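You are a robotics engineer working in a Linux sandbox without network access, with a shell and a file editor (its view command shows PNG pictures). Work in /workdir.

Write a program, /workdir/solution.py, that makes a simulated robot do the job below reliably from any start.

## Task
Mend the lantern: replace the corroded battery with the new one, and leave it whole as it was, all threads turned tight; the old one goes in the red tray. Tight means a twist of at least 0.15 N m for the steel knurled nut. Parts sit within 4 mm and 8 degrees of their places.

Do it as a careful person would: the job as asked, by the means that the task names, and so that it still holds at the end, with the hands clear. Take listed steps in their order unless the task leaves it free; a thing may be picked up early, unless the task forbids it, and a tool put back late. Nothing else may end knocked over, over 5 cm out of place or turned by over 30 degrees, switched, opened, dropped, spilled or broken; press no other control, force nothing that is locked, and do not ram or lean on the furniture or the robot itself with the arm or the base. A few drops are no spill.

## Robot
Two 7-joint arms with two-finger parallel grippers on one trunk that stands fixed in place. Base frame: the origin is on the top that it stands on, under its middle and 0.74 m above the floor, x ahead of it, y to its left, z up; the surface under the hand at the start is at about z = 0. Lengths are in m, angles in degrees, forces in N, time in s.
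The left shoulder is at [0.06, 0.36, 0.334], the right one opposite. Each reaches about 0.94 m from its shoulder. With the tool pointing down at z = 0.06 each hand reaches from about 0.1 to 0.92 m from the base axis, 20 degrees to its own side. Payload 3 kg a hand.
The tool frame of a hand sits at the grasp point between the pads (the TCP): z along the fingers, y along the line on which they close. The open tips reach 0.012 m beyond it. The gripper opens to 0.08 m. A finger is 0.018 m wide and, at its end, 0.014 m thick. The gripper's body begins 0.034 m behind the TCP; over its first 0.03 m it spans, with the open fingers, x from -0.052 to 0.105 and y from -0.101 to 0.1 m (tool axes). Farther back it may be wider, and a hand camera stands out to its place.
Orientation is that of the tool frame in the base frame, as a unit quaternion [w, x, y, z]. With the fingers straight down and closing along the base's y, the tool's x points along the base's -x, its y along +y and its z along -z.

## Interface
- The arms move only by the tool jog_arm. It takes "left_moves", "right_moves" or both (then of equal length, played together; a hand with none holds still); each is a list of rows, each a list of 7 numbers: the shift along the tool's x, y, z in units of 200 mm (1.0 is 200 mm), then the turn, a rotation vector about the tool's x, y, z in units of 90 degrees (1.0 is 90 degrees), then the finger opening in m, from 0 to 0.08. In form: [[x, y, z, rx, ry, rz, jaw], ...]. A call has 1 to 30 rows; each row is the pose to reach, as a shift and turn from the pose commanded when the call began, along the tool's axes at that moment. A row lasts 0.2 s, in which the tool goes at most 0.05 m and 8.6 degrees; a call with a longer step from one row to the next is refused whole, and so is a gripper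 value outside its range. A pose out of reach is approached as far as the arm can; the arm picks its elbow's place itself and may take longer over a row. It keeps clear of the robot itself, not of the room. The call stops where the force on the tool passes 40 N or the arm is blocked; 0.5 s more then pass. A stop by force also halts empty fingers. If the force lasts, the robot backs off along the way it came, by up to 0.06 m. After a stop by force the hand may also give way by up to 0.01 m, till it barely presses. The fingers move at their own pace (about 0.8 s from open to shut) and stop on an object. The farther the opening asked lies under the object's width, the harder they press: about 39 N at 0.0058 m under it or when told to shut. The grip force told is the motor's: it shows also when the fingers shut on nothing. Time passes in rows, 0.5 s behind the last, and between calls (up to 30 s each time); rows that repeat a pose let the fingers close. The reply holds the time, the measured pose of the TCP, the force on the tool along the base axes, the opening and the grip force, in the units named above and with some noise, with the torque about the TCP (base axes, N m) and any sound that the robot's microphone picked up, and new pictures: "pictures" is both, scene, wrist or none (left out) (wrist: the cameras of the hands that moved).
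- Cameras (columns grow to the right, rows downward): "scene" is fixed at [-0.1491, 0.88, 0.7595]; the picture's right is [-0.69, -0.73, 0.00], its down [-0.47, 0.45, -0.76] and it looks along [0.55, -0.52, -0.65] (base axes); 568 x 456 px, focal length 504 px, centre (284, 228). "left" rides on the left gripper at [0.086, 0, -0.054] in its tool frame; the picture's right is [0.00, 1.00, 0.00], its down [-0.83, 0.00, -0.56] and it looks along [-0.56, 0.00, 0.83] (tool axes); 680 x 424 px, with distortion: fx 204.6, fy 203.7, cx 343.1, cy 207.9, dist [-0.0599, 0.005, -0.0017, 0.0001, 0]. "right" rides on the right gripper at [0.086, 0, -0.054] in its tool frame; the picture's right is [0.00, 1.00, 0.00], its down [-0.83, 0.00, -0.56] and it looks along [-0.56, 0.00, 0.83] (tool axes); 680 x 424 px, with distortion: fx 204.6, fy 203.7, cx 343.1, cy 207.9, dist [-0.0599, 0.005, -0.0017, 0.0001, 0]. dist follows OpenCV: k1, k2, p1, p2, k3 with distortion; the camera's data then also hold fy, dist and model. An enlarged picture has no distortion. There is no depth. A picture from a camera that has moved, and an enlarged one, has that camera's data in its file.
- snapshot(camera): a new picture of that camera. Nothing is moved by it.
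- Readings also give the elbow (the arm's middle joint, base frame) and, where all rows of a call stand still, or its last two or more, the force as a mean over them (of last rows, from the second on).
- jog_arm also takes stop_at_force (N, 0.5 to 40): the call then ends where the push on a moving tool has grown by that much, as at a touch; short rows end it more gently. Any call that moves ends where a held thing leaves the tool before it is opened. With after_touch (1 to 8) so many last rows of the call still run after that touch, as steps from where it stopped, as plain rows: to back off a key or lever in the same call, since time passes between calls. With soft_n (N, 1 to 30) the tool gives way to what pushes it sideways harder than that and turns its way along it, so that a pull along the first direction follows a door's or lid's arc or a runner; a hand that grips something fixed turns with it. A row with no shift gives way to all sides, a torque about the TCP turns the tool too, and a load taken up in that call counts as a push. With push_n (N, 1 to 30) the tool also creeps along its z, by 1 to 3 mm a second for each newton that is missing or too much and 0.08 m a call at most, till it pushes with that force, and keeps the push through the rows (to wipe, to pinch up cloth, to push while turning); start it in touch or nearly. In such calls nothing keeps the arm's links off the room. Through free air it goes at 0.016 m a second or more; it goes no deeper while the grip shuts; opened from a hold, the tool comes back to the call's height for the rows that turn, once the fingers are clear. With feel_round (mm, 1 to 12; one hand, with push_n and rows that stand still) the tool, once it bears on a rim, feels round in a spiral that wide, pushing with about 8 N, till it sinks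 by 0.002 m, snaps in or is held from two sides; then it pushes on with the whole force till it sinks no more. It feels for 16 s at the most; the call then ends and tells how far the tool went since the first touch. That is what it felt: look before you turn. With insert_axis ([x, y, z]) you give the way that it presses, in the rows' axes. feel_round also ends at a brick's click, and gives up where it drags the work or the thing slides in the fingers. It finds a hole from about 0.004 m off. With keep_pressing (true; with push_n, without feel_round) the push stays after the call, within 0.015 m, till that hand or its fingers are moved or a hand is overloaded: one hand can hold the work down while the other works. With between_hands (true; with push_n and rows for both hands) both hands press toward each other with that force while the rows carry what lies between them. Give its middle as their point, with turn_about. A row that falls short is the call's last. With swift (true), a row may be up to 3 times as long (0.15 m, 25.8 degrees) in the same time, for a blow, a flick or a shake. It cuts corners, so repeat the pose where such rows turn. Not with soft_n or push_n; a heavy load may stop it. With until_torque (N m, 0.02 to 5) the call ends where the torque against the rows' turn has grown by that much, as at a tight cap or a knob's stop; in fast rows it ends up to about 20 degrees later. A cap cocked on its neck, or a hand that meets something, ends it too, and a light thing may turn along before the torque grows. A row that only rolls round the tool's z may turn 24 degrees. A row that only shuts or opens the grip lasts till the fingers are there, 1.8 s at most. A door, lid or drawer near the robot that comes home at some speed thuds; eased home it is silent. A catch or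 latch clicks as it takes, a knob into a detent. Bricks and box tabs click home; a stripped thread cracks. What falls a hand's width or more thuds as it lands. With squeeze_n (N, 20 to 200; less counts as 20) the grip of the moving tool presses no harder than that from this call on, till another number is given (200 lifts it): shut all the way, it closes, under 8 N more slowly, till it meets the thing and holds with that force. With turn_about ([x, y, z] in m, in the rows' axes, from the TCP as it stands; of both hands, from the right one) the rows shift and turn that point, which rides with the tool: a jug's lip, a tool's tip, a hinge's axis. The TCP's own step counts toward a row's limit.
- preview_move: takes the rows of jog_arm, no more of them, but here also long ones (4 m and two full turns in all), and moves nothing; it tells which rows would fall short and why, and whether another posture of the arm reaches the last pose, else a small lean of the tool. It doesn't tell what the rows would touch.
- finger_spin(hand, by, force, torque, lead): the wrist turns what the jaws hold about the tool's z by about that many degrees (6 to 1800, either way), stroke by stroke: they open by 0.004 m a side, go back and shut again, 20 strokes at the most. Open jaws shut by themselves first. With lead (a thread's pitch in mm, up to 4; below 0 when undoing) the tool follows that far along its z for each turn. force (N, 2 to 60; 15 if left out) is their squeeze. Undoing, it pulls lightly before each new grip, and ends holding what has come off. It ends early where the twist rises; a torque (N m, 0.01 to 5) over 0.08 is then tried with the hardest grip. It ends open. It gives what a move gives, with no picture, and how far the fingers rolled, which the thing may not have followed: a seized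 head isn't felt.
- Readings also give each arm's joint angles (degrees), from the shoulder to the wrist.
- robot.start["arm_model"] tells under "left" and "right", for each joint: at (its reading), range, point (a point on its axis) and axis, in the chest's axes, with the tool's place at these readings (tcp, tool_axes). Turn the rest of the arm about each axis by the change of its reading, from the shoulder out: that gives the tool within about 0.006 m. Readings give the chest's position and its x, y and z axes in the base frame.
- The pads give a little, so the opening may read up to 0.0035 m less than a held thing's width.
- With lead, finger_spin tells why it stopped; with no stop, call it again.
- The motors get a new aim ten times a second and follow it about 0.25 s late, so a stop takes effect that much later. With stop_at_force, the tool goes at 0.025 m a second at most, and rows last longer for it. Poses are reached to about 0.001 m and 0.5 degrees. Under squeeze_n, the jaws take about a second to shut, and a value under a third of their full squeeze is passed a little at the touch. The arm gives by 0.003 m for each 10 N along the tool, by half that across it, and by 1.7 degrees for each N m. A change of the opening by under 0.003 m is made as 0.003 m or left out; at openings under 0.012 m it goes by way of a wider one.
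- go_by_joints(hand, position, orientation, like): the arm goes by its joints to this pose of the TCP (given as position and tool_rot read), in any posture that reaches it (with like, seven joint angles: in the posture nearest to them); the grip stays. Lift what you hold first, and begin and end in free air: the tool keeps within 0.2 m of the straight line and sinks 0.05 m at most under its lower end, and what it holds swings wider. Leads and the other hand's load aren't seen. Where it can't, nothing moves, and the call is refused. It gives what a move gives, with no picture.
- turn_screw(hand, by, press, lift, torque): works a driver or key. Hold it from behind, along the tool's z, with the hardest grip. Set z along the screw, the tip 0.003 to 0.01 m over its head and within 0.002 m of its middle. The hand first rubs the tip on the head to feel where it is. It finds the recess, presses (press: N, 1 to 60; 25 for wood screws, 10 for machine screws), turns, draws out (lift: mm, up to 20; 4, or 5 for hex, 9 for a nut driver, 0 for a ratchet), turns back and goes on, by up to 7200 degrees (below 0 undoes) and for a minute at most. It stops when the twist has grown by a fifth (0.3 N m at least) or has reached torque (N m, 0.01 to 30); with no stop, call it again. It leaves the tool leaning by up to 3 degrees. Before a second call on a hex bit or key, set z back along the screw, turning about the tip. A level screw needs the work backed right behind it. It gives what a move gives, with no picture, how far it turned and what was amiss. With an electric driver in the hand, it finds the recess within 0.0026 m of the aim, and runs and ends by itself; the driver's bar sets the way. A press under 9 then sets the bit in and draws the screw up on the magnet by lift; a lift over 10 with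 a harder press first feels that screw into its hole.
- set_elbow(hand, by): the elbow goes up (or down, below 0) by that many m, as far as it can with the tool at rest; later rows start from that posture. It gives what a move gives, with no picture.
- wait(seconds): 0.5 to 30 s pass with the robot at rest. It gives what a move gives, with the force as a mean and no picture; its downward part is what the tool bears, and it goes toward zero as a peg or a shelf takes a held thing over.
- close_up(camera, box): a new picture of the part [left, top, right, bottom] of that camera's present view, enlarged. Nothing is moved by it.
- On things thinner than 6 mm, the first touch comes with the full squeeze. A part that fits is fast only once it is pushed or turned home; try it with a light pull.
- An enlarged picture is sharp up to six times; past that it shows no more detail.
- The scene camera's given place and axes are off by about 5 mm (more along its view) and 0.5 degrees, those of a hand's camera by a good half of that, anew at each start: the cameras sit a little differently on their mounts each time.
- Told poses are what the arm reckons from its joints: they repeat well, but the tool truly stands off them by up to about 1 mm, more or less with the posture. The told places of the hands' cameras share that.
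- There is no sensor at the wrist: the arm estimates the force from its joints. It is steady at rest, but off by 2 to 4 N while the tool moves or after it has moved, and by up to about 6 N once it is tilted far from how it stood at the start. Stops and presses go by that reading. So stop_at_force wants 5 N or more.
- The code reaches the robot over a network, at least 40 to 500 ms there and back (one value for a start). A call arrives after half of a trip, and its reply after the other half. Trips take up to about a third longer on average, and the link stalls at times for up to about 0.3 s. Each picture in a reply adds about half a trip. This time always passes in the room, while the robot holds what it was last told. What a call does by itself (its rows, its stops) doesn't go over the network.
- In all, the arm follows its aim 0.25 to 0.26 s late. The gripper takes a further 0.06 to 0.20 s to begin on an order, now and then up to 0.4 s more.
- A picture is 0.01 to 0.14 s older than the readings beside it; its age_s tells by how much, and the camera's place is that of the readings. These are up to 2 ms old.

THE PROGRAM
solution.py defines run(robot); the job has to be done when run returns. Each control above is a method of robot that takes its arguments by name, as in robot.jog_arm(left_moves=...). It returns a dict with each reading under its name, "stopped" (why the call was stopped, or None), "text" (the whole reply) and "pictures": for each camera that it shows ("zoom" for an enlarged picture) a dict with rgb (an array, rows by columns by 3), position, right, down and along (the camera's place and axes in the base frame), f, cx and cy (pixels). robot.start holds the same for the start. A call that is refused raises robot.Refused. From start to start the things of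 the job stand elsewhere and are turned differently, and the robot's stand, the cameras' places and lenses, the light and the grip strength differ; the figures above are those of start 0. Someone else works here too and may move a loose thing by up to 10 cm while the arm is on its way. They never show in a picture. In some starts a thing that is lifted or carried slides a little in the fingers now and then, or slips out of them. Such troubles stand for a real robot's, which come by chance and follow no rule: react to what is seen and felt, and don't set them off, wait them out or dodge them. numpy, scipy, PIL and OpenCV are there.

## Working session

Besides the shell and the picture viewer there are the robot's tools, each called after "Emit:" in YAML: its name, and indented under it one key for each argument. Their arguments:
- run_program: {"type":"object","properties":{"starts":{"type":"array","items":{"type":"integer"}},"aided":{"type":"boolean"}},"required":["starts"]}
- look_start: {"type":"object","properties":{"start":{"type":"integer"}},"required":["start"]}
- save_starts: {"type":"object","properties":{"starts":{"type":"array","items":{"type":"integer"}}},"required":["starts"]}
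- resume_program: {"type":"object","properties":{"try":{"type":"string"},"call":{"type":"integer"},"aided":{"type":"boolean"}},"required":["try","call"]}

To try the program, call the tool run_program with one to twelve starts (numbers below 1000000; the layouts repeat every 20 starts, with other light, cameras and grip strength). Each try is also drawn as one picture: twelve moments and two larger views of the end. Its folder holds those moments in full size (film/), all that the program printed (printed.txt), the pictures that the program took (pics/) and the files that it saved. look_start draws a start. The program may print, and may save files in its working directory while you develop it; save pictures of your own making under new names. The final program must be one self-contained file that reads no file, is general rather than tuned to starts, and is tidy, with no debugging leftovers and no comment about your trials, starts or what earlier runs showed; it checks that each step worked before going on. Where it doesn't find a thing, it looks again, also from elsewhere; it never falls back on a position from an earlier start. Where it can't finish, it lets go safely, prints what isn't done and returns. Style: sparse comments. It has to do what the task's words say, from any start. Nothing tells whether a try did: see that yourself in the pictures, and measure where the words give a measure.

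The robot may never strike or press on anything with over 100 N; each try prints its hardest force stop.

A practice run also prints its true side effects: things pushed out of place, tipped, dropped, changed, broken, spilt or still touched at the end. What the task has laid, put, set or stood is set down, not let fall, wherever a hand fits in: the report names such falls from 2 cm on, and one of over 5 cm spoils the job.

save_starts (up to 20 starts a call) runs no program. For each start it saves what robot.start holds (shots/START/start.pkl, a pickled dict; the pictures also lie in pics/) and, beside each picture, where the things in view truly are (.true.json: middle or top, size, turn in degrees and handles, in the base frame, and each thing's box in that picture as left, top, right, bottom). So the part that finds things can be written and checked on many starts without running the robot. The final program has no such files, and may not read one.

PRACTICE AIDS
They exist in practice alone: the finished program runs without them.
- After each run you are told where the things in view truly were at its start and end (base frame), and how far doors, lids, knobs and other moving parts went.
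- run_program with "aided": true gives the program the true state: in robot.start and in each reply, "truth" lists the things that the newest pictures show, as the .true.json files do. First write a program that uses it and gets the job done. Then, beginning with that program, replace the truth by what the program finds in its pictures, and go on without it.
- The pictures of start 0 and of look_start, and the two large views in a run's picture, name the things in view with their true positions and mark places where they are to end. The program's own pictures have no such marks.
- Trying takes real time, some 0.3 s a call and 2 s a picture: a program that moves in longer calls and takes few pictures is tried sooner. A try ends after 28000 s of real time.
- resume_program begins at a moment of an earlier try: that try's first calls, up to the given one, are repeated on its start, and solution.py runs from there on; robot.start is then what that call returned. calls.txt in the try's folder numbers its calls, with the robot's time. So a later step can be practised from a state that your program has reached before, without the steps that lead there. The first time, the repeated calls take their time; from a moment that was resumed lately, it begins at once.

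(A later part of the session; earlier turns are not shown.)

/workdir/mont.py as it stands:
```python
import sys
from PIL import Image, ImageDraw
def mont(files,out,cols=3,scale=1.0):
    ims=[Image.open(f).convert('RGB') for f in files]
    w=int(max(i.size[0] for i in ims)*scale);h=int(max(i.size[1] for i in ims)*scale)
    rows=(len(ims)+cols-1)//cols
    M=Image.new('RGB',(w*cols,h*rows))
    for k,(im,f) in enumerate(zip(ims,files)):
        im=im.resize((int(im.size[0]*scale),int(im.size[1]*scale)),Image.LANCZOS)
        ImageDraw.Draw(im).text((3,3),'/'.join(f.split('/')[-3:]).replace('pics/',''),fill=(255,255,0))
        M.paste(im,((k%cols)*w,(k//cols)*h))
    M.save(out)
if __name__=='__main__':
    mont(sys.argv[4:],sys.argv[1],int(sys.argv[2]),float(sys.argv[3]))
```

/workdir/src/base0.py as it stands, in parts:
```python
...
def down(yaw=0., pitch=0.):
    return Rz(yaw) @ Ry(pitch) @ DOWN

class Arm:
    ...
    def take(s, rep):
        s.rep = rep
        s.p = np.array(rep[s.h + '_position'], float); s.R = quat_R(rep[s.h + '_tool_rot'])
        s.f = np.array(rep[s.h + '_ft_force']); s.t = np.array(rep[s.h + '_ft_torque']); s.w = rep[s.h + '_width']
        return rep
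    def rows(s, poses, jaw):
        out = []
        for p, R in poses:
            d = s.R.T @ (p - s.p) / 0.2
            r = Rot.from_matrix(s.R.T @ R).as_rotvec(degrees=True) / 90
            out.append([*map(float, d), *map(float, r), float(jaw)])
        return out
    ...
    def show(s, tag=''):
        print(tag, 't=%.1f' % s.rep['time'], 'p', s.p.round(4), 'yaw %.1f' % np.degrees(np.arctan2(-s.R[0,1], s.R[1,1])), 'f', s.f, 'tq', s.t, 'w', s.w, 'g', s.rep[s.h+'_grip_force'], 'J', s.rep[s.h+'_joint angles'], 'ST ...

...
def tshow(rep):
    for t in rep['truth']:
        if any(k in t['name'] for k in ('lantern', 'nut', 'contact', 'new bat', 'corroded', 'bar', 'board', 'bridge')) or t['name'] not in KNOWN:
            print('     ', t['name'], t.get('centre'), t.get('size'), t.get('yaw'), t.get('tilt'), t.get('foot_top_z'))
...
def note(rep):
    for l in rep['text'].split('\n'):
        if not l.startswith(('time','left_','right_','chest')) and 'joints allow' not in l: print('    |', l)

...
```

```bash
cd /workdir; cat runs/009_start0/printed.txt | grep -v 'stops so far\|knurled\|new batt\|handle\|hood' | sed 's/ J \[.*\] STOP/ /' | cut -c1-200; cd runs/009_start0/pics; ls *.png; python3 /workdir/mont.py /workdir/v/a.png 3 1 $(ls *.png | grep -v 000_ | grep -v scene | head -15)
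```

```text
 t=375.7 p [0.3702 0.413  0.1192] yaw -84.6 f [ 0.5 -0.5 -0.6] tq [-0.1  -0.07  0.11] w 0.04 g 0.0  None
 t=377.1 p [0.3699 0.4129 0.1194] yaw -84.6 f [0.5 0.1 0.6] tq [-0.12 -0.09  0.1 ] w 0.0194 g 38.8  None
bridge t=378.5 p [0.3699 0.4129 0.1194] yaw -84.6 f [ 0.6 -0.1  0.7] tq [-0.16 -0.07  0.09] w 0.0194 g 38.7  None
      orange lantern [0.348, 0.409, 0.074] [0.104, 0.104, 0.147] -85.0 0 [0.0, 0.147]
      contact bridge [0.37, 0.412, 0.111] [0.097, 0.02, 0.012] -85.0 0 [0.105, 0.117]
      corroded battery [0.37, 0.411, 0.058] [0.047, 0.047, 0.106] -85.0 0 [0.005, 0.111]
 t=380.7 p [0.3704 0.4128 0.1254] yaw -84.6 f [ 1.7 -1.4 -0.4] tq [0.05 0.04 0.02] w 0.0194 g 38.8  None
up 6 t=382.0 p [0.3705 0.4128 0.1254] yaw -84.6 f [ 1.7 -1.4 -0.4] tq [0.05 0.05 0.05] w 0.0194 g 39.0  None
      orange lantern [0.348, 0.409, 0.074] [0.104, 0.104, 0.147] -85.0 0 [0.0, 0.147]
      contact bridge [0.37, 0.411, 0.117] [0.097, 0.02, 0.012] -85.0 0 [0.111, 0.123]
      corroded battery [0.37, 0.411, 0.058] [0.047, 0.047, 0.106] -85.0 0 [0.005, 0.111]
 t=385.2 p [0.3705 0.4132 0.1703] yaw -84.6 f [ 0.2  0.  -1.9] tq [ 0.   -0.07  0.02] w 0.0194 g 39.1  None
up 51 t=386.8 p [0.3704 0.4132 0.1702] yaw -84.6 f [-0.1 -0.2 -2.1] tq [ 0.01 -0.09  0.05] w 0.0194 g 39.0  None
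      orange lantern [0.348, 0.409, 0.074] [0.104, 0.104, 0.147] -85.0 0 [0.0, 0.147]
      contact bridge [0.37, 0.412, 0.162] [0.097, 0.02, 0.012] -85.0 0 [0.156, 0.168]
      corroded battery [0.37, 0.411, 0.058] [0.047, 0.047, 0.106] -85.0 0 [0.005, 0.111]
 t=388.6 p [0.3695 0.4117 0.221 ] yaw -84.6 f [-0.1 -1.  -0.9] tq [ 0.02  0.02 -0.07] w 0.0194 g 38.7  None
 t=391.0 p [0.3004 0.5502 0.2191] yaw -30.1 f [ 0.4 -1.2 -0.1] tq [ 0.35 -0.03 -0.02] w 0.0194 g 39.4  None
 t=392.6 p [0.1804 0.6199 0.2193] yaw -0.3 f [-0.5 -0.4 -1. ] tq [-0.2  -0.19 -0.07] w 0.0194 g 38.8  None
 t=394.1 p [0.1795 0.6196 0.1004] yaw 0.3 f [ 0.2  0.1 -0.6] tq [-0.19 -0.05  0.18] w 0.0194 g 39.0  None
 t=395.2 p [0.1785 0.6082 0.0986] yaw 0.3 f [ 0.6 -0.2 -0.5] tq [-0.08  0.01 -0.07] w 0.0194 g 39.3  None
    | left hand out of reach, approached as far as the arm can: row 1 (row 1: the arm would meet the robot's body; short by 0.024 m and 5.0 degrees)
 t=396.3 p [0.1777 0.6071 0.0972] yaw 0.3 f [ 1.1  0.4 -1.7] tq [-0.05  0.02 -0.05] w 0.0194 g 38.5  None
    | left hand out of reach, approached as far as the arm can: row 1 (row 1: the arm would meet the robot's body; short by 0.018 m and 2.0 degrees)
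 t=397.4 p [0.1778 0.6072 0.0973] yaw 0.3 f [ 1.1  0.5 -1.7] tq [-0.08  0.03 -0.07] w 0.0194 g 39.2  None
    | left hand out of reach, approached as far as the arm can: row 1 (row 1: the arm would meet the robot's body; short by 0.035 m and 0.0 degrees)
 t=398.8 p [0.1778 0.6072 0.0973] yaw 0.3 f [ 1.   0.4 -1.4] tq [-0.09  0.04 -0.03] w 0.0404 g 0.0  None
 t=399.9 p [0.1778 0.6072 0.0973] yaw 0.3 f [ 1.   0.4 -1.4] tq [-0.07  0.04 -0.06] w 0.0404 g 0.0  None
    | left hand out of reach, approached as far as the arm can: row 1 (row 1: the arm would meet the robot's body; short by 0.031 m and 0.0 degrees)
 t=402.2 p [0.3015 0.5793 0.22  ] yaw -0.1 f [ 0.  -1.2 -1.6] tq [ 0.06  0.2  -0.01] w 0.0404 g 0.1  None
 t=404.1 p [0.3692 0.4108 0.1995] yaw 5.0 f [1.3 0.1 0.5] tq [-0.11  0.2   0.06] w 0.0404 g 0.0  None
      orange lantern [0.348, 0.409, 0.074] [0.104, 0.104, 0.147] -85.0 0 [0.0, 0.147]
      contact bridge [0.18, 0.615, 0.01] [0.097, 0.02, 0.012] 9.0 90 [0.0, 0.02]
      corroded battery [0.37, 0.411, 0.058] [0.047, 0.047, 0.106] -85.0 0 [0.005, 0.111]
 t=406.2 p [0.4202 0.4118 0.2004] yaw 5.0 f [ 0.3 -0.8  1. ] tq [0.03 0.11 0.08] w 0.0404 g 0.0  None
 t=408.2 p [0.3694 0.4106 0.2494] yaw 0.2 f [ 1.1 -0.6 -0.2] tq [-0.06  0.03  0.08] w 0.0704 g 0.0  None
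 t=412.0 p [0.3999 0.1404 0.2703] yaw 90.0 f [ 1.2 -1.   0.1] tq [-0.03 -0.25  0.07] w 0.08 g 0.1  None
 t=415.8 p [0.37   0.4106 0.2499] yaw -85.4 f [-0.7 -0.1 -0.5] tq [-0.1  -0.01 -0.05] w 0.0704 g 0.1  None
 t=421.3 p [0.3694 0.4108 0.1702] yaw -84.7 f [ 1.2 -0.1 -0.5] tq [-0.28  0.14  0.03] w 0.0704 g 0.1  None
153_left.png
157_zoom.png
160_left.png
162_zoom.png
172_left.png
172_scene.png
174_left.png
174_scene.png
175_zoom.png
176_left.png
177_zoom.png
178_left.png
178_scene.png
179_right.png
180_zoom.png
181_left.png
181_scene.png
182_right.png
183_zoom.png
185_left.png
186_zoom.png
```

View /workdir/v/a.png

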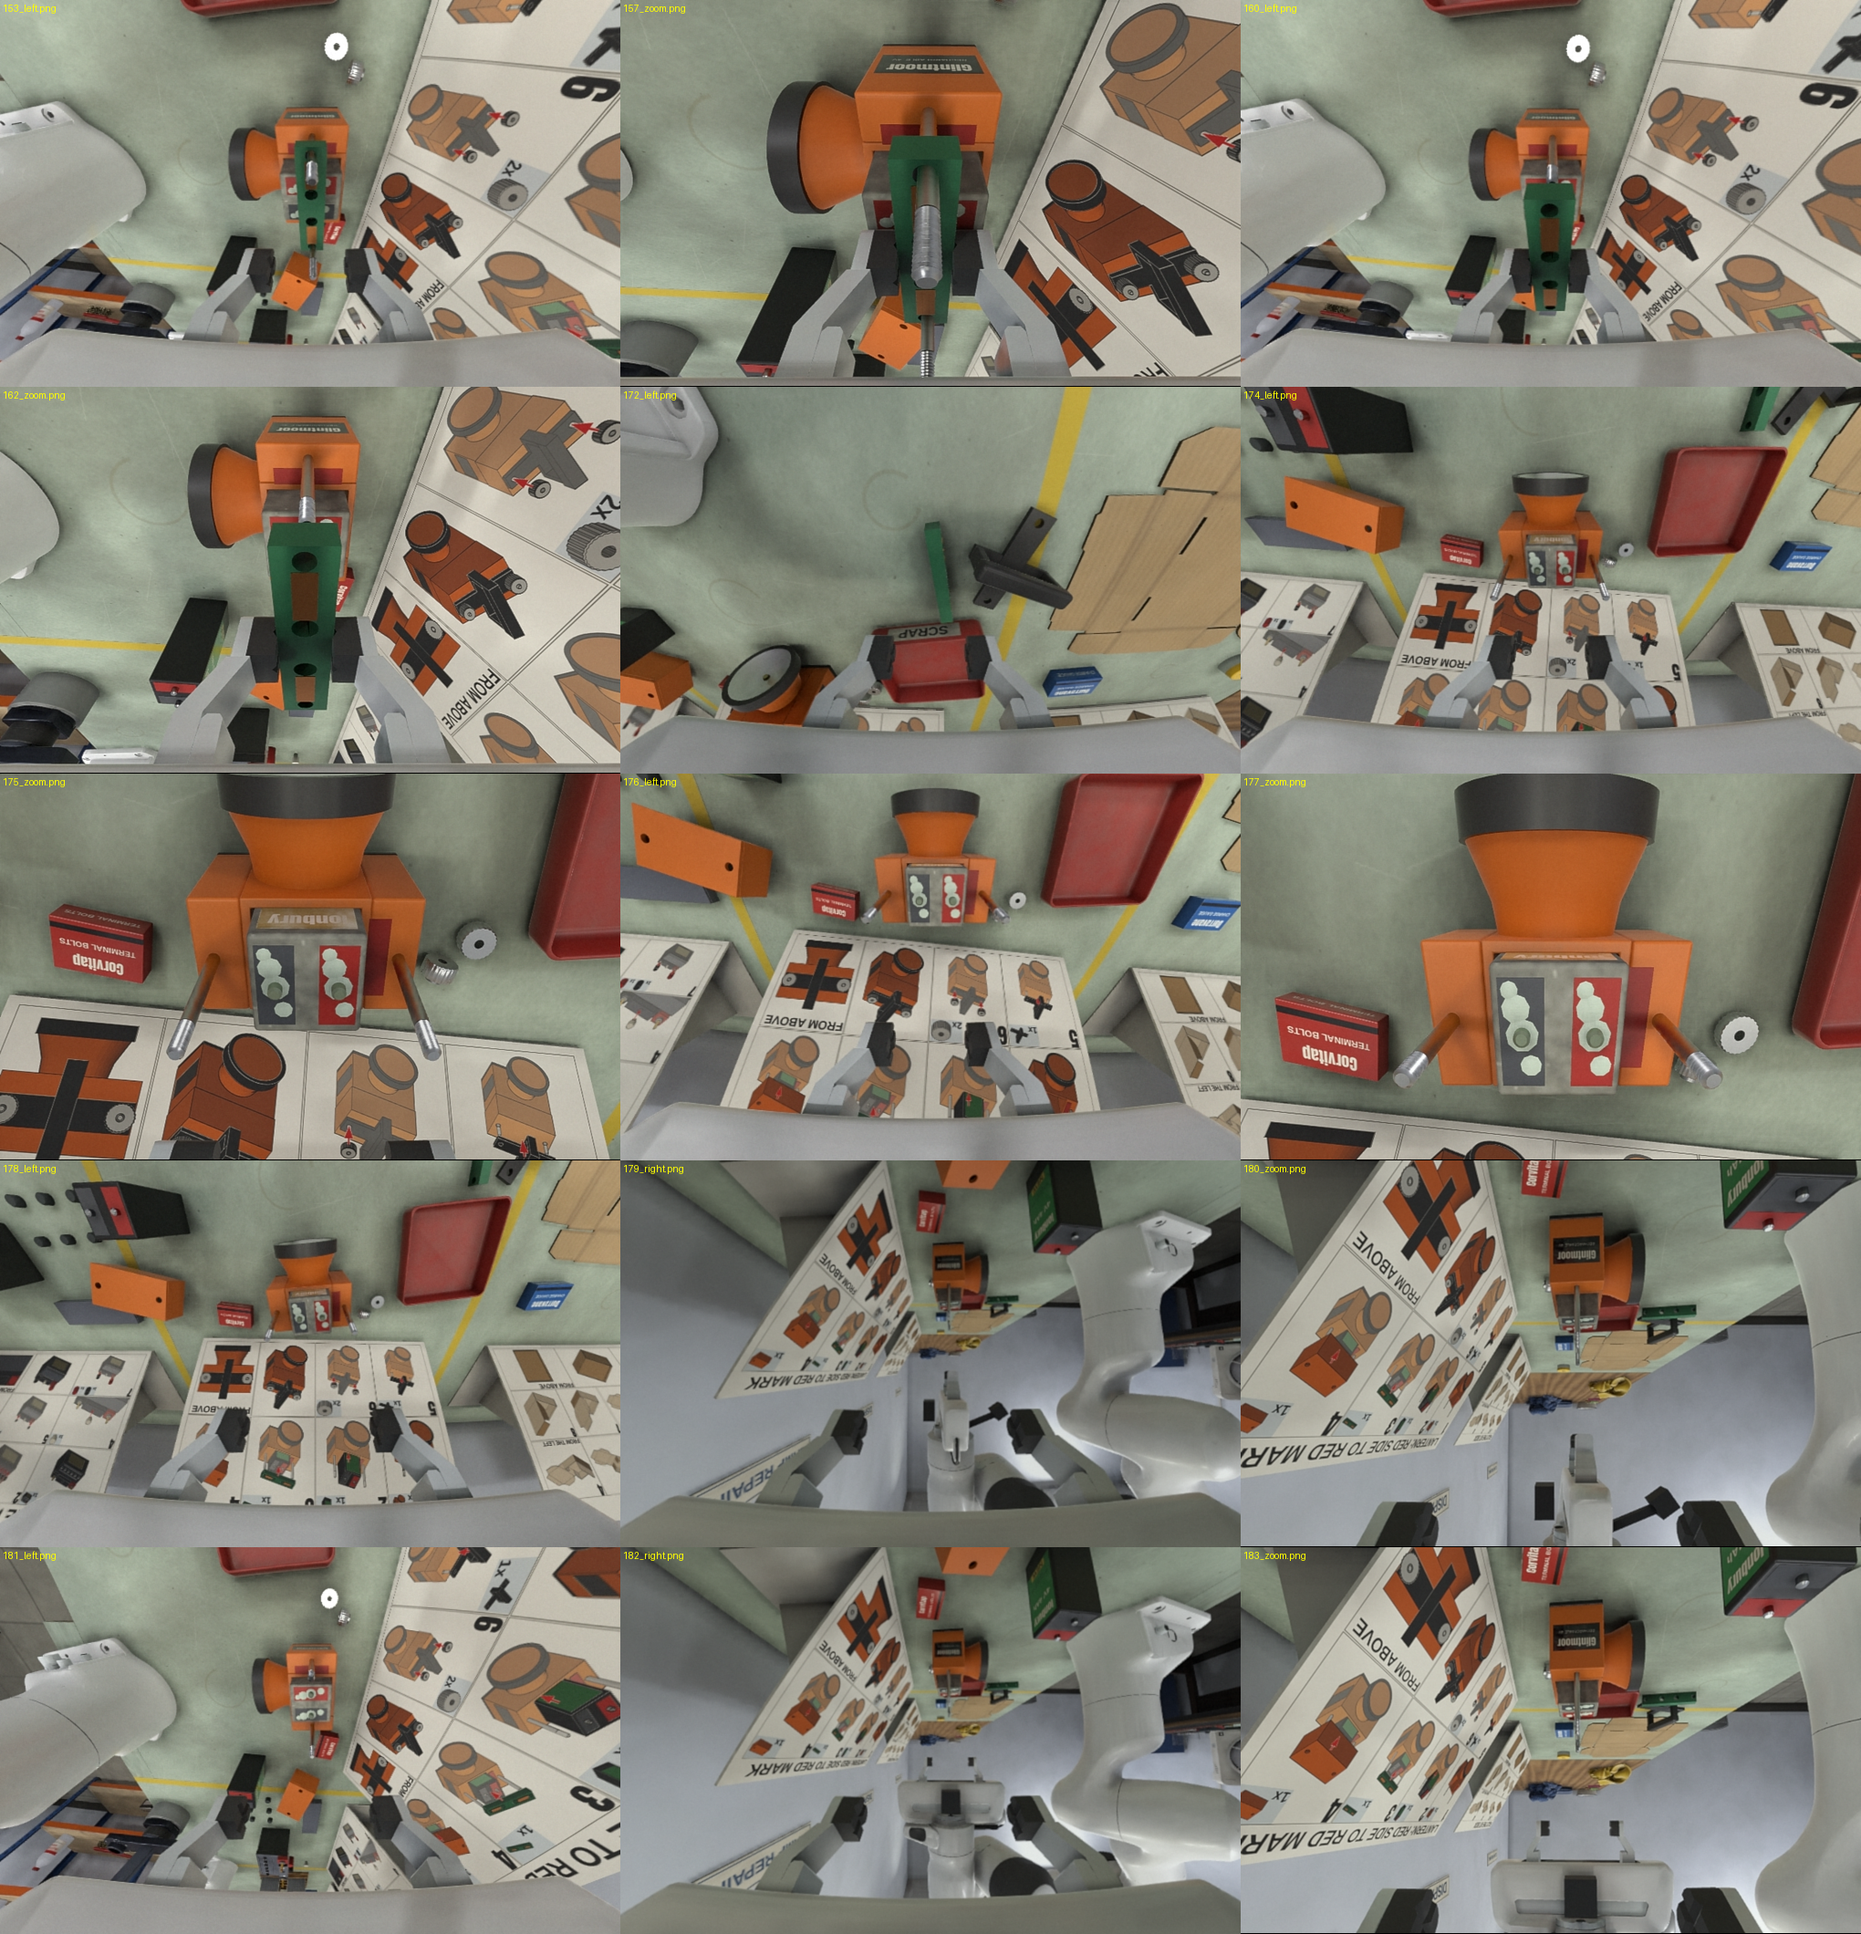

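```bash
cd /workdir; cat > geo.py <<'E'
import json, numpy as np, cv2
from PIL import Image
def load(path):
    d=json.load(open(path.replace('.png','.json')))
    for k in ('position','right','down','along','dist'):
        if k in d: d[k]=np.array(d[k],float)
    d['rgb']=np.array(Image.open(path).convert('RGB')); return d
def project(c,P):
    P=np.asarray(P,float)-c['position']; z=P@c['along']; x=P@c['right']/z; y=P@c['down']/z
    if 'dist' in c:
        k1,k2,p1,p2,k3=c['dist']; r=x*x+y*y; g=1+r*(k1+r*(k2+r*k3))
        x,y=x*g+2*p1*x*y+p2*(r+2*x*x),y*g+p1*(r+2*y*y)+2*p2*x*y
    uv=np.stack([c['cx']+c['f']*x,c['cy']+c.get('fy',c['f'])*y],-1)
    uv[z<=0.005]=-1e4
    return uv
def plane(c,o,ex,ey,nx,ny,res):
    i,j=np.meshgrid(np.arange(nx),np.arange(ny))
    P=np.array(o)+i[...,None]*res*np.array(ex)+j[...,None]*res*np.array(ey)
    uv=project(c,P).astype(np.float32)
    return cv2.remap(c['rgb'],uv[...,0],uv[...,1],cv2.INTER_CUBIC)
def grid(im,step):
    im=im.copy()
    for k in range(0,im.shape[1],step): im[::3,k]=(255,255,0)
    for k in range(0,im.shape[0],step): im[k,::3]=(255,255,0)
    return im
E
python3 - <<'E'
from geo import *
out=[]
c=load('runs/009_start0/pics/179_right.png')
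out.append(grid(plane(c,[0.3694-0.12,0.4106,0.2494+0.2],[1,0,0],[0,0,-1],960,880,0.00025),80))
c=load('runs/009_start0/pics/182_right.png')
out.append(grid(plane(c,[0.37-0.12,0.4106,0.2494+0.2],[1,0,0],[0,0,-1],960,880,0.00025),80))
Image.fromarray(np.hstack(out)).save('v/a.png')
E
cat src/base0.py - > solution.py <<'E'

def run(robot):
    L = Arm(robot, 'left'); Rr = Arm(robot, 'right')
    def go(*a, **k):
        rep = L.go(*a, **k); L.show(); note(rep); return rep
    def weigh(tag):
        rep = L.take(robot.wait(seconds=0.5)); L.show(tag); tshow(rep); return rep
    def zoom(box=[223,130,463,330]): robot.close_up(camera='left', box=box)
    L.jaw = 0.07
    c = np.array([0.370, 0.411]); y = -85
    go([c[0], c[1], 0.14], down(y), step=0.015); go([c[0], c[1], 0.098], down(y), stop_at_force=6); go(jaw=0); weigh('battery'); zoom([223,100,463,380])
    go(L.p + [0, 0, 0.006], step=0.002); weigh('up 6')
    go(L.p + [0, 0, 0.03], step=0.004, pictures='wrist'); weigh('up 36'); zoom([223,100,463,380])
    go(L.p + [0, 0, 0.05], step=0.004, pictures='wrist'); weigh('up 86'); zoom([223,100,463,380])
    go(L.p + [0, 0, 0.07], step=0.01, pictures='wrist'); weigh('up 156'); zoom([223,100,463,380])
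    go([0.311, 0.608, 0.255], down(-81)); go([0.311, 0.608, 0.11], step=0.03); go([0.311, 0.608, 0.09], stop_at_force=8); go(jaw=0.07); weigh('in tray')
    go([0.311, 0.608, 0.2], pictures='both')
    rep = go([0.37, 0.411, 0.20], down(5), jaw=0.04, pictures='both'); zoom([223,100,463,280]); tshow(rep)
    rep = go([0.44, 0.411, 0.20], down(5), jaw=0.04, pictures='wrist'); zoom([223,20,463,200])
    go([0.37, 0.411, 0.2], down(-85), jaw=0.07, pictures='wrist'); zoom([223,60,463,260])
    for p, R in (([0.30, 0.20, 0.2], down(-30)), ([0.285, 0.19, 0.2], down(-92))):
        go(p, R, pictures='wrist'); zoom([223,60,463,260])
    for yaw in (-92, 88):
        rep = robot.preview_move(left_moves=L.rows([(np.array([0.262, 0.219, z]), down(yaw)) for z in (0.16, 0.14, 0.12, 0.093)], 0.07)); print(rep['text'])
E
```

```text
(no output)
```

View /workdir/v/a.png

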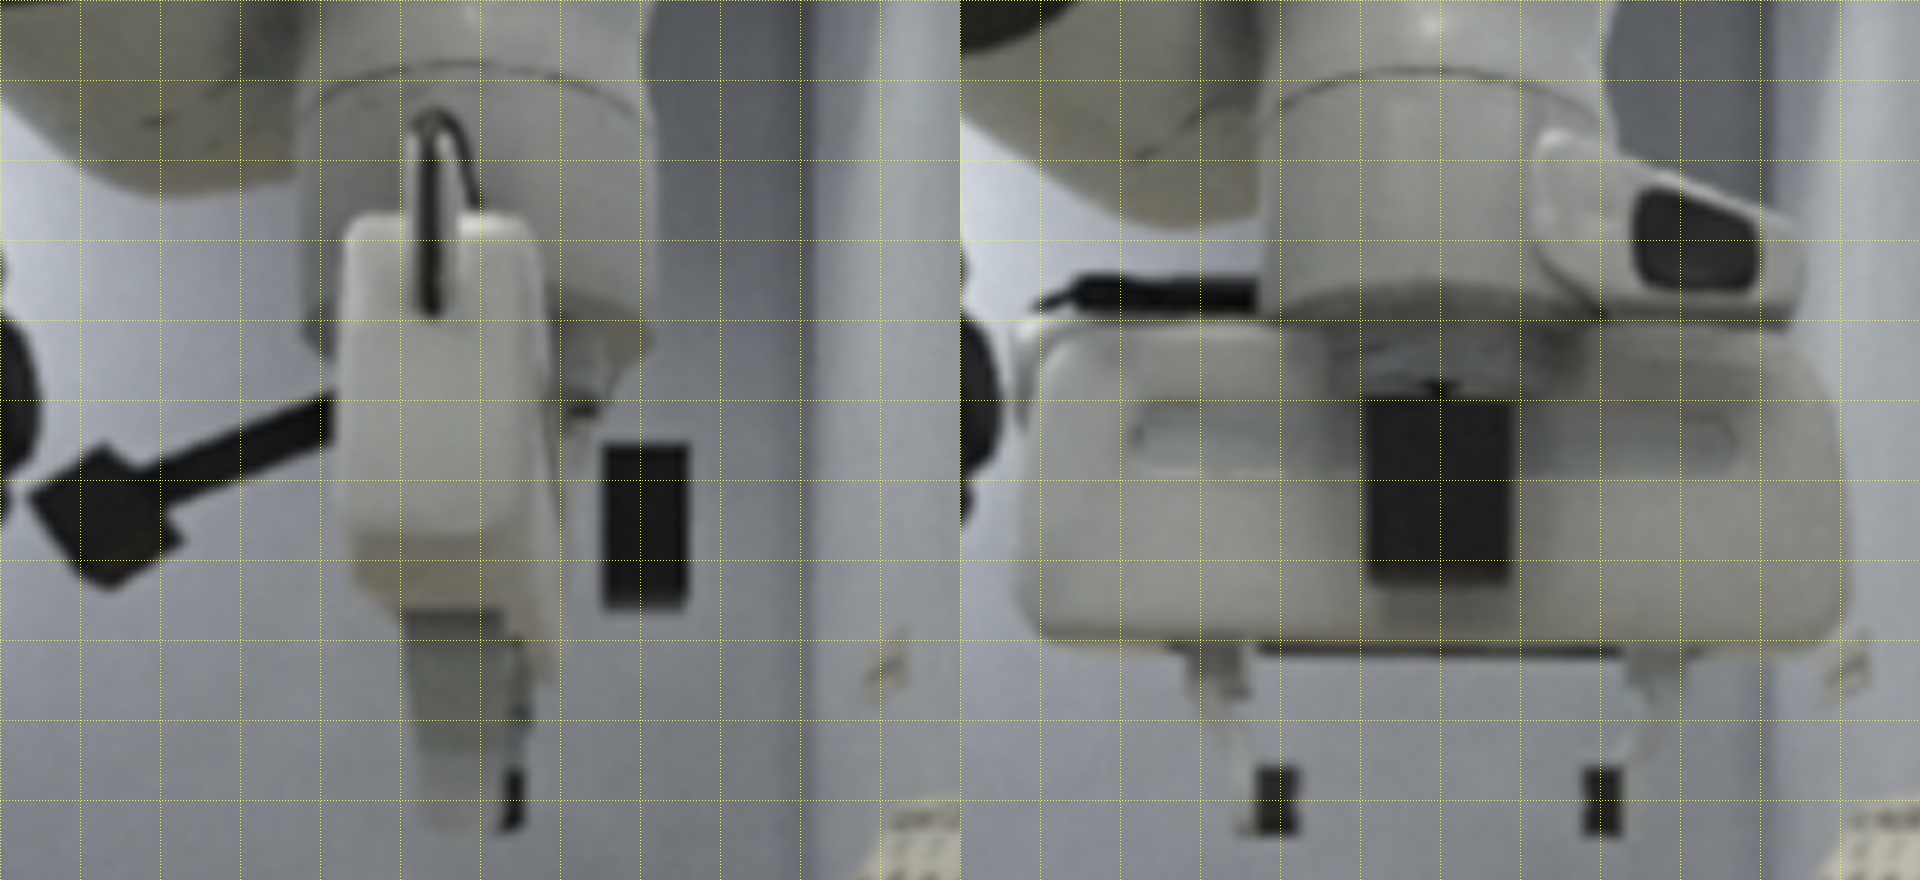

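Emit:
resume_program:
  try: "009_start0"
  call: 147
  aided: true

```text
start 0: the program ran to its end; ended at 474 s after 34 calls; force stops 0; side effects: none; picture: runs/010_start0/film.png
truly, at the start (base frame, m): orange lantern middle [0.285, 0.407, 0.074], turned -96.0 degrees; new battery middle [0.262, 0.219, 0.053], turned -92.0 degrees; lantern hood middle [0.308, 0.405, 0.101], turned -96.0 degrees; lantern handle middle [0.308, 0.405, 0.147], turned -96.0 degrees; steel knurled nut middle [0.313, 0.447, 0.138], turned -96.0 degrees; steel knurled nut middle [0.304, 0.362, 0.138], turned -96.0 degrees; scrap tray top [0.312, 0.608, 0.004], turned -81.0 degrees; leaflet middle [0.582, -0.12, 0.133], turned -90.0 degrees; long valve cover middle [0.398, 0.03, 0.007], turned -90.0 degrees; leaflet middle [0.546, 0.417, 0.133], turned -90.0 degrees; red tray middle [0.312, 0.608, 0.015], turned -81.0 degrees; refilled battery middle [0.298, -0.12, 0.058], turned -90.0 degrees; rubber valve cap middle [0.283, 0.002, 0.006], turned -90.0 degrees; rubber valve cap middle [0.283, 0.048, 0.006], turned -90.0 degrees; rubber valve cap middle [0.283, 0.094, 0.006], turned -90.0 degrees
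truly, at the end (base frame, m): orange lantern middle [0.347, 0.409, 0.074], turned -85.0 degrees; new battery middle [0.262, 0.219, 0.053], turned -92.0 degrees; contact bridge middle [0.18, 0.615, 0.01], turned 9.0 degrees; lantern hood middle [0.358, 0.152, 0.03], turned -106.0 degrees; lantern handle middle [0.171, 0.68, 0.022], turned -21.0 degrees; steel knurled nut middle [0.384, 0.52, 0.007], turned 140.0 degrees; steel knurled nut middle [0.407, 0.5, 0.011], turned 80.0 degrees; corroded battery middle [0.312, 0.608, 0.057], turned -81.0 degrees; rubber valve cap middle [0.283, 0.094, 0.006], turned -90.0 degrees; rubber valve cap middle [0.233, 0.094, 0.006], turned -90.0 degrees; rubber valve cap middle [0.283, 0.048, 0.006], turned -90.0 degrees; rubber valve cap middle [0.233, 0.048, 0.006], turned -90.0 degrees; red bolt carton middle [0.408, 0.284, 0.01], turned -98.0 degrees; rubber valve cap middle [0.283, 0.002, 0.006], turned -90.0 degrees; long valve cover middle [0.398, 0.03, 0.007], turned -90.0 degrees; rubber valve cap middle [0.233, 0.002, 0.006], turned -90.0 degrees
truly, parts that move: flat brown box inner wall turns from 90 (shut) to 0 (open) degrees: 0 at the start, 0 to 0 on the way, 0 at the end; flat brown box right front ear turns from 90 (shut) to 0 (open) degrees: -0 at the start, -0 to -0 on the way, -0 at the end; flat brown box wall top turns from 90 (shut) to 0 (open) degrees: -0 at the start, -0 to -0 on the way, -0 at the end; flat brown box front wall turns from 90 (shut) to 0 (open) degrees: -0 at the start, -0 to -0 on the way, -0 at the end
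    steel knurled nut [0.407, 0.5, 0.011] [0.022, 0.022, 0.014] 80.0 90 [-0.002, 0.024]
      corroded battery [0.312, 0.608, 0.057] [0.047, 0.047, 0.106] -81.0 0 [0.004, 0.11]
      flat brown box front wall [0.183, 0.823, 0.002] None None None None
 t=457.1 p [0.3103 0.6079 0.2001] yaw -80.9 f [ 0.5 -0.7 -1.3] tq [ 0.1   0.05 -0.02] w 0.0699 g 0.1 J [15.3, -44.7, -66.3, 159.4, -51.7, 55.3, -88.4] STOP None
    | stops so far: 1, the hardest at 40 N
 t=460.4 p [0.3706 0.4108 0.2005] yaw 5.4 f [-0.1  0.3 -1. ] tq [ 0.05  0.04 -0.03] w 0.0399 g 0.1 J [17.7, -33.1, -32.5, 168.6, -25.6, 43.0, 14.3] STOP None
    | stops so far: 1, the hardest at 40 N
      orange lantern [0.347, 0.409, 0.074] [0.104, 0.104, 0.147] -85.0 0 [0.0, 0.147]
      new battery [0.262, 0.219, 0.053] [0.047, 0.047, 0.106] -92.0 0 [0.0, 0.106]
      contact bridge [0.18, 0.615, 0.01] [0.097, 0.02, 0.012] 9.0 90 [0.0, 0.02]
      lantern hood [0.358, 0.152, 0.03] [0.106, 0.058, 0.047] -106.0 15 [0.0, 0.061]
      lantern handle [0.171, 0.68, 0.022] [0.104, 0.084, 0.044] -21.0 0 [0.0, 0.044]
      steel knurled nut [0.384, 0.52, 0.007] [0.022, 0.022, 0.014] 140.0 0 [0.0, 0.014]
      steel knurled nut [0.407, 0.5, 0.011] [0.022, 0.022, 0.014] 80.0 90 [-0.002, 0.024]
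      corroded battery [0.312, 0.608, 0.057] [0.047, 0.047, 0.106] -81.0 0 [0.004, 0.11]
 t=462.7 p [0.4398 0.411  0.1998] yaw 4.6 f [ 0.4 -0.6 -0.4] tq [-0.05  0.04  0.06] w 0.0399 g 0.1 J [25.9, -18.6, -35.9, 157.4, -17.2, 39.1, 9.5] STOP None
    | stops so far: 1, the hardest at 40 N
 t=466.7 p [0.3697 0.4108 0.1999] yaw -84.9 f [ 1.5 -0.5 -0.1] tq [ 0.14  0.07 -0.06] w 0.0699 g 0.0 J [31.1, -39.3, -48.3, 167.3, -38.9, 48.4, -66.6] STOP None
    | stops so far: 1, the hardest at 40 N
 t=469.7 p [0.2998 0.2001 0.2007] yaw -29.8 f [-0.1 -0.5 -0.8] tq [-0.11  0.08 -0.23] w 0.0699 g 0.1 J [57.0, -38.9, -29.9, 172.7, -25.8, 45.7, 21.9] STOP None
    | stops so far: 1, the hardest at 40 N
 t=472.8 p [0.2851 0.1901 0.1998] yaw -92.3 f [ 1.2 -0.9 -0.3] tq [-0.06  0.02  0.06] w 0.0699 g 0.1 J [68.4, -44.5, -40.7, 173.0, -36.7, 49.8, -29.8] STOP None
    | stops so far: 1, the hardest at 40 N
left hand would fall short: row 1, 2, 3, 4 (row 1: the arm would meet the robot's body; short by 0.031 m and 0.0 degrees; another posture of the arm reaches the last pose)
left hand would fall short: row 1, 2, 3, 4 (row 1: the arm would meet the robot's body; short by 0.031 m and 101.0 degrees; another posture of the arm reaches the last pose)
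```

```bash
cd /workdir; cat runs/010_start0/printed.txt | grep -v 'stops so far\|knurled\|new batt\|handle\|hood\|bridge' | sed 's/ J \[.*\] STOP/ /' | cut -c1-300; cd runs/010_start0/pics; ls *.png; python3 /workdir/mont.py /workdir/v/b.png 3 1 $(ls *zoom.png | head -12)
```

```text
 t=423.0 p [0.3706 0.4106 0.1399] yaw -85.2 f [-0.2  0.1 -0.2] tq [-0.17 -0.09  0.24] w 0.0704 g 0.1  None
 t=425.7 p [0.3698 0.4112 0.1023] yaw -85.1 f [0.2 0.3 0.6] tq [-0.19  0.06 -0.02] w 0.0704 g 0.1  stopped in row 2 (left hand): the force on the tool changed by as much as was asked; the commanded pose now lies on the row's line, as far along as the tool got
    | stopped in row 2 (left hand): the force on the tool changed by as much as was asked; the commanded pose now lies on the row's line, as far along as the tool got
 t=427.7 p [0.3697 0.4114 0.1025] yaw -85.1 f [-0.7 -0.8 -0.7] tq [ 0.12 -0.08  0.01] w 0.0469 g 38.9  None
battery t=429.0 p [0.3697 0.4113 0.1025] yaw -85.1 f [ 0.3 -0.5  0.1] tq [-0.01 -0.13  0.  ] w 0.0469 g 39.1  None
      orange lantern [0.348, 0.409, 0.074] [0.104, 0.104, 0.147] -85.0 0 [0.0, 0.147]
      corroded battery [0.369, 0.411, 0.058] [0.047, 0.047, 0.106] -85.0 0 [0.005, 0.111]
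 t=431.2 p [0.37  0.411 0.107] yaw -85.1 f [-0.5 -0.4 -5.1] tq [ 0.12 -0.07  0.03] w 0.0469 g 38.9  None
up 6 t=432.6 p [0.3701 0.4109 0.1069] yaw -85.1 f [-0.4 -0.4 -5. ] tq [ 0.11 -0.06  0.02] w 0.0469 g 39.3  None
      orange lantern [0.347, 0.409, 0.074] [0.104, 0.104, 0.147] -85.0 0 [0.0, 0.147]
      corroded battery [0.37, 0.411, 0.063] [0.047, 0.047, 0.106] -85.0 0 [0.01, 0.116]
 t=435.0 p [0.3698 0.4113 0.1384] yaw -85.1 f [-0.3 -0.9 -5.6] tq [-0.03  0.05 -0.06] w 0.0469 g 38.9  None
up 36 t=436.6 p [0.3699 0.4113 0.1383] yaw -85.1 f [-0.2 -0.8 -5.5] tq [-0.03  0.05 -0.05] w 0.0469 g 38.5  None
      orange lantern [0.347, 0.409, 0.074] [0.104, 0.104, 0.147] -85.0 0 [0.0, 0.147]
      corroded battery [0.369, 0.411, 0.094] [0.047, 0.047, 0.106] -85.0 0 [0.041, 0.147]
 t=440.5 p [0.3693 0.4112 0.1884] yaw -85.1 f [-0.4 -1.1 -6.2] tq [ 0.06 -0.1  -0.04] w 0.0469 g 39.1  None
up 86 t=442.1 p [0.3692 0.4111 0.1881] yaw -85.1 f [-0.5 -1.1 -6.2] tq [ 0.09 -0.09 -0.01] w 0.0469 g 38.9  None
      orange lantern [0.347, 0.409, 0.074] [0.104, 0.104, 0.147] -85.0 0 [0.0, 0.147]
      corroded battery [0.369, 0.411, 0.144] [0.047, 0.047, 0.106] -85.0 0 [0.091, 0.197]
 t=445.0 p [0.3689 0.4112 0.258 ] yaw -85.1 f [ 0.6 -0.9 -4.1] tq [-0.07  0.02 -0.07] w 0.0469 g 38.9  None
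up 156 t=446.6 p [0.3689 0.4112 0.2577] yaw -85.1 f [ 0.5 -0.9 -4. ] tq [-0.08  0.01 -0.07] w 0.0469 g 39.5  None
      orange lantern [0.347, 0.409, 0.074] [0.104, 0.104, 0.147] -85.0 0 [0.0, 0.147]
      corroded battery [0.369, 0.411, 0.213] [0.047, 0.047, 0.106] -85.0 0 [0.16, 0.266]
 t=449.3 p [0.3106 0.6082 0.255 ] yaw -80.9 f [-0.3 -0.8 -4.9] tq [-0.08 -0.18 -0.1 ] w 0.0469 g 39.2  None
 t=451.2 p [0.3125 0.6083 0.1109] yaw -80.9 f [ 0.1 -0.8 -5. ] tq [-0.06  0.06  0.05] w 0.0469 g 39.4  None
 t=452.8 p [0.3123 0.6079 0.1013] yaw -81.0 f [ 1.   0.3 -4.6] tq [0.09 0.21 0.02] w 0.0469 g 38.8  stopped in row 1 (left hand): the force on the tool changed by as much as was asked; the commanded pose now lies on the row's line, as far along as the tool got
    | stopped in row 1 (left hand): the force on the tool changed by as much as was asked; the commanded pose now lies on the row's line, as far along as the tool got
 t=454.2 p [0.3122 0.6079 0.1013] yaw -80.9 f [ 1.2  0.2 -1. ] tq [0.09 0.18 0.05] w 0.0699 g 0.0  None
in tray t=455.6 p [0.3123 0.6079 0.1013] yaw -81.0 f [ 1.3  0.2 -1. ] tq [0.1  0.18 0.05] w 0.0699 g 0.0  None
      orange lantern [0.347, 0.409, 0.074] [0.104, 0.104, 0.147] -85.0 0 [0.0, 0.147]
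      corroded battery [0.312, 0.608, 0.057] [0.047, 0.047, 0.106] -81.0 0 [0.004, 0.11]
      flat brown box front wall [0.183, 0.823, 0.002] None None None None
 t=457.1 p [0.3103 0.6079 0.2001] yaw -80.9 f [ 0.5 -0.7 -1.3] tq [ 0.1   0.05 -0.02] w 0.0699 g 0.1  None
 t=460.4 p [0.3706 0.4108 0.2005] yaw 5.4 f [-0.1  0.3 -1. ] tq [ 0.05  0.04 -0.03] w 0.0399 g 0.1  None
      orange lantern [0.347, 0.409, 0.074] [0.104, 0.104, 0.147] -85.0 0 [0.0, 0.147]
      corroded battery [0.312, 0.608, 0.057] [0.047, 0.047, 0.106] -81.0 0 [0.004, 0.11]
 t=462.7 p [0.4398 0.411  0.1998] yaw 4.6 f [ 0.4 -0.6 -0.4] tq [-0.05  0.04  0.06] w 0.0399 g 0.1  None
 t=466.7 p [0.3697 0.4108 0.1999] yaw -84.9 f [ 1.5 -0.5 -0.1] tq [ 0.14  0.07 -0.06] w 0.0699 g 0.0  None
 t=469.7 p [0.2998 0.2001 0.2007] yaw -29.8 f [-0.1 -0.5 -0.8] tq [-0.11  0.08 -0.23] w 0.0699 g 0.1  None
 t=472.8 p [0.2851 0.1901 0.1998] yaw -92.3 f [ 1.2 -0.9 -0.3] tq [-0.06  0.02  0.06] w 0.0699 g 0.1  None
left hand would fall short: row 1, 2, 3, 4 (row 1: the arm would meet the robot's body; short by 0.031 m and 0.0 degrees; another posture of the arm reaches the last pose)
left hand would fall short: row 1, 2, 3, 4 (row 1: the arm would meet the robot's body; short by 0.031 m and 101.0 degrees; another posture of the arm reaches the last pose)
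188_left.png
193_zoom.png
196_left.png
199_zoom.png
200_left.png
202_zoom.png
203_left.png
205_zoom.png
211_left.png
211_scene.png
212_left.png
212_scene.png
213_zoom.png
214_left.png
215_zoom.png
216_left.png
217_zoom.png
218_left.png
219_zoom.png
220_left.png
221_zoom.png
```

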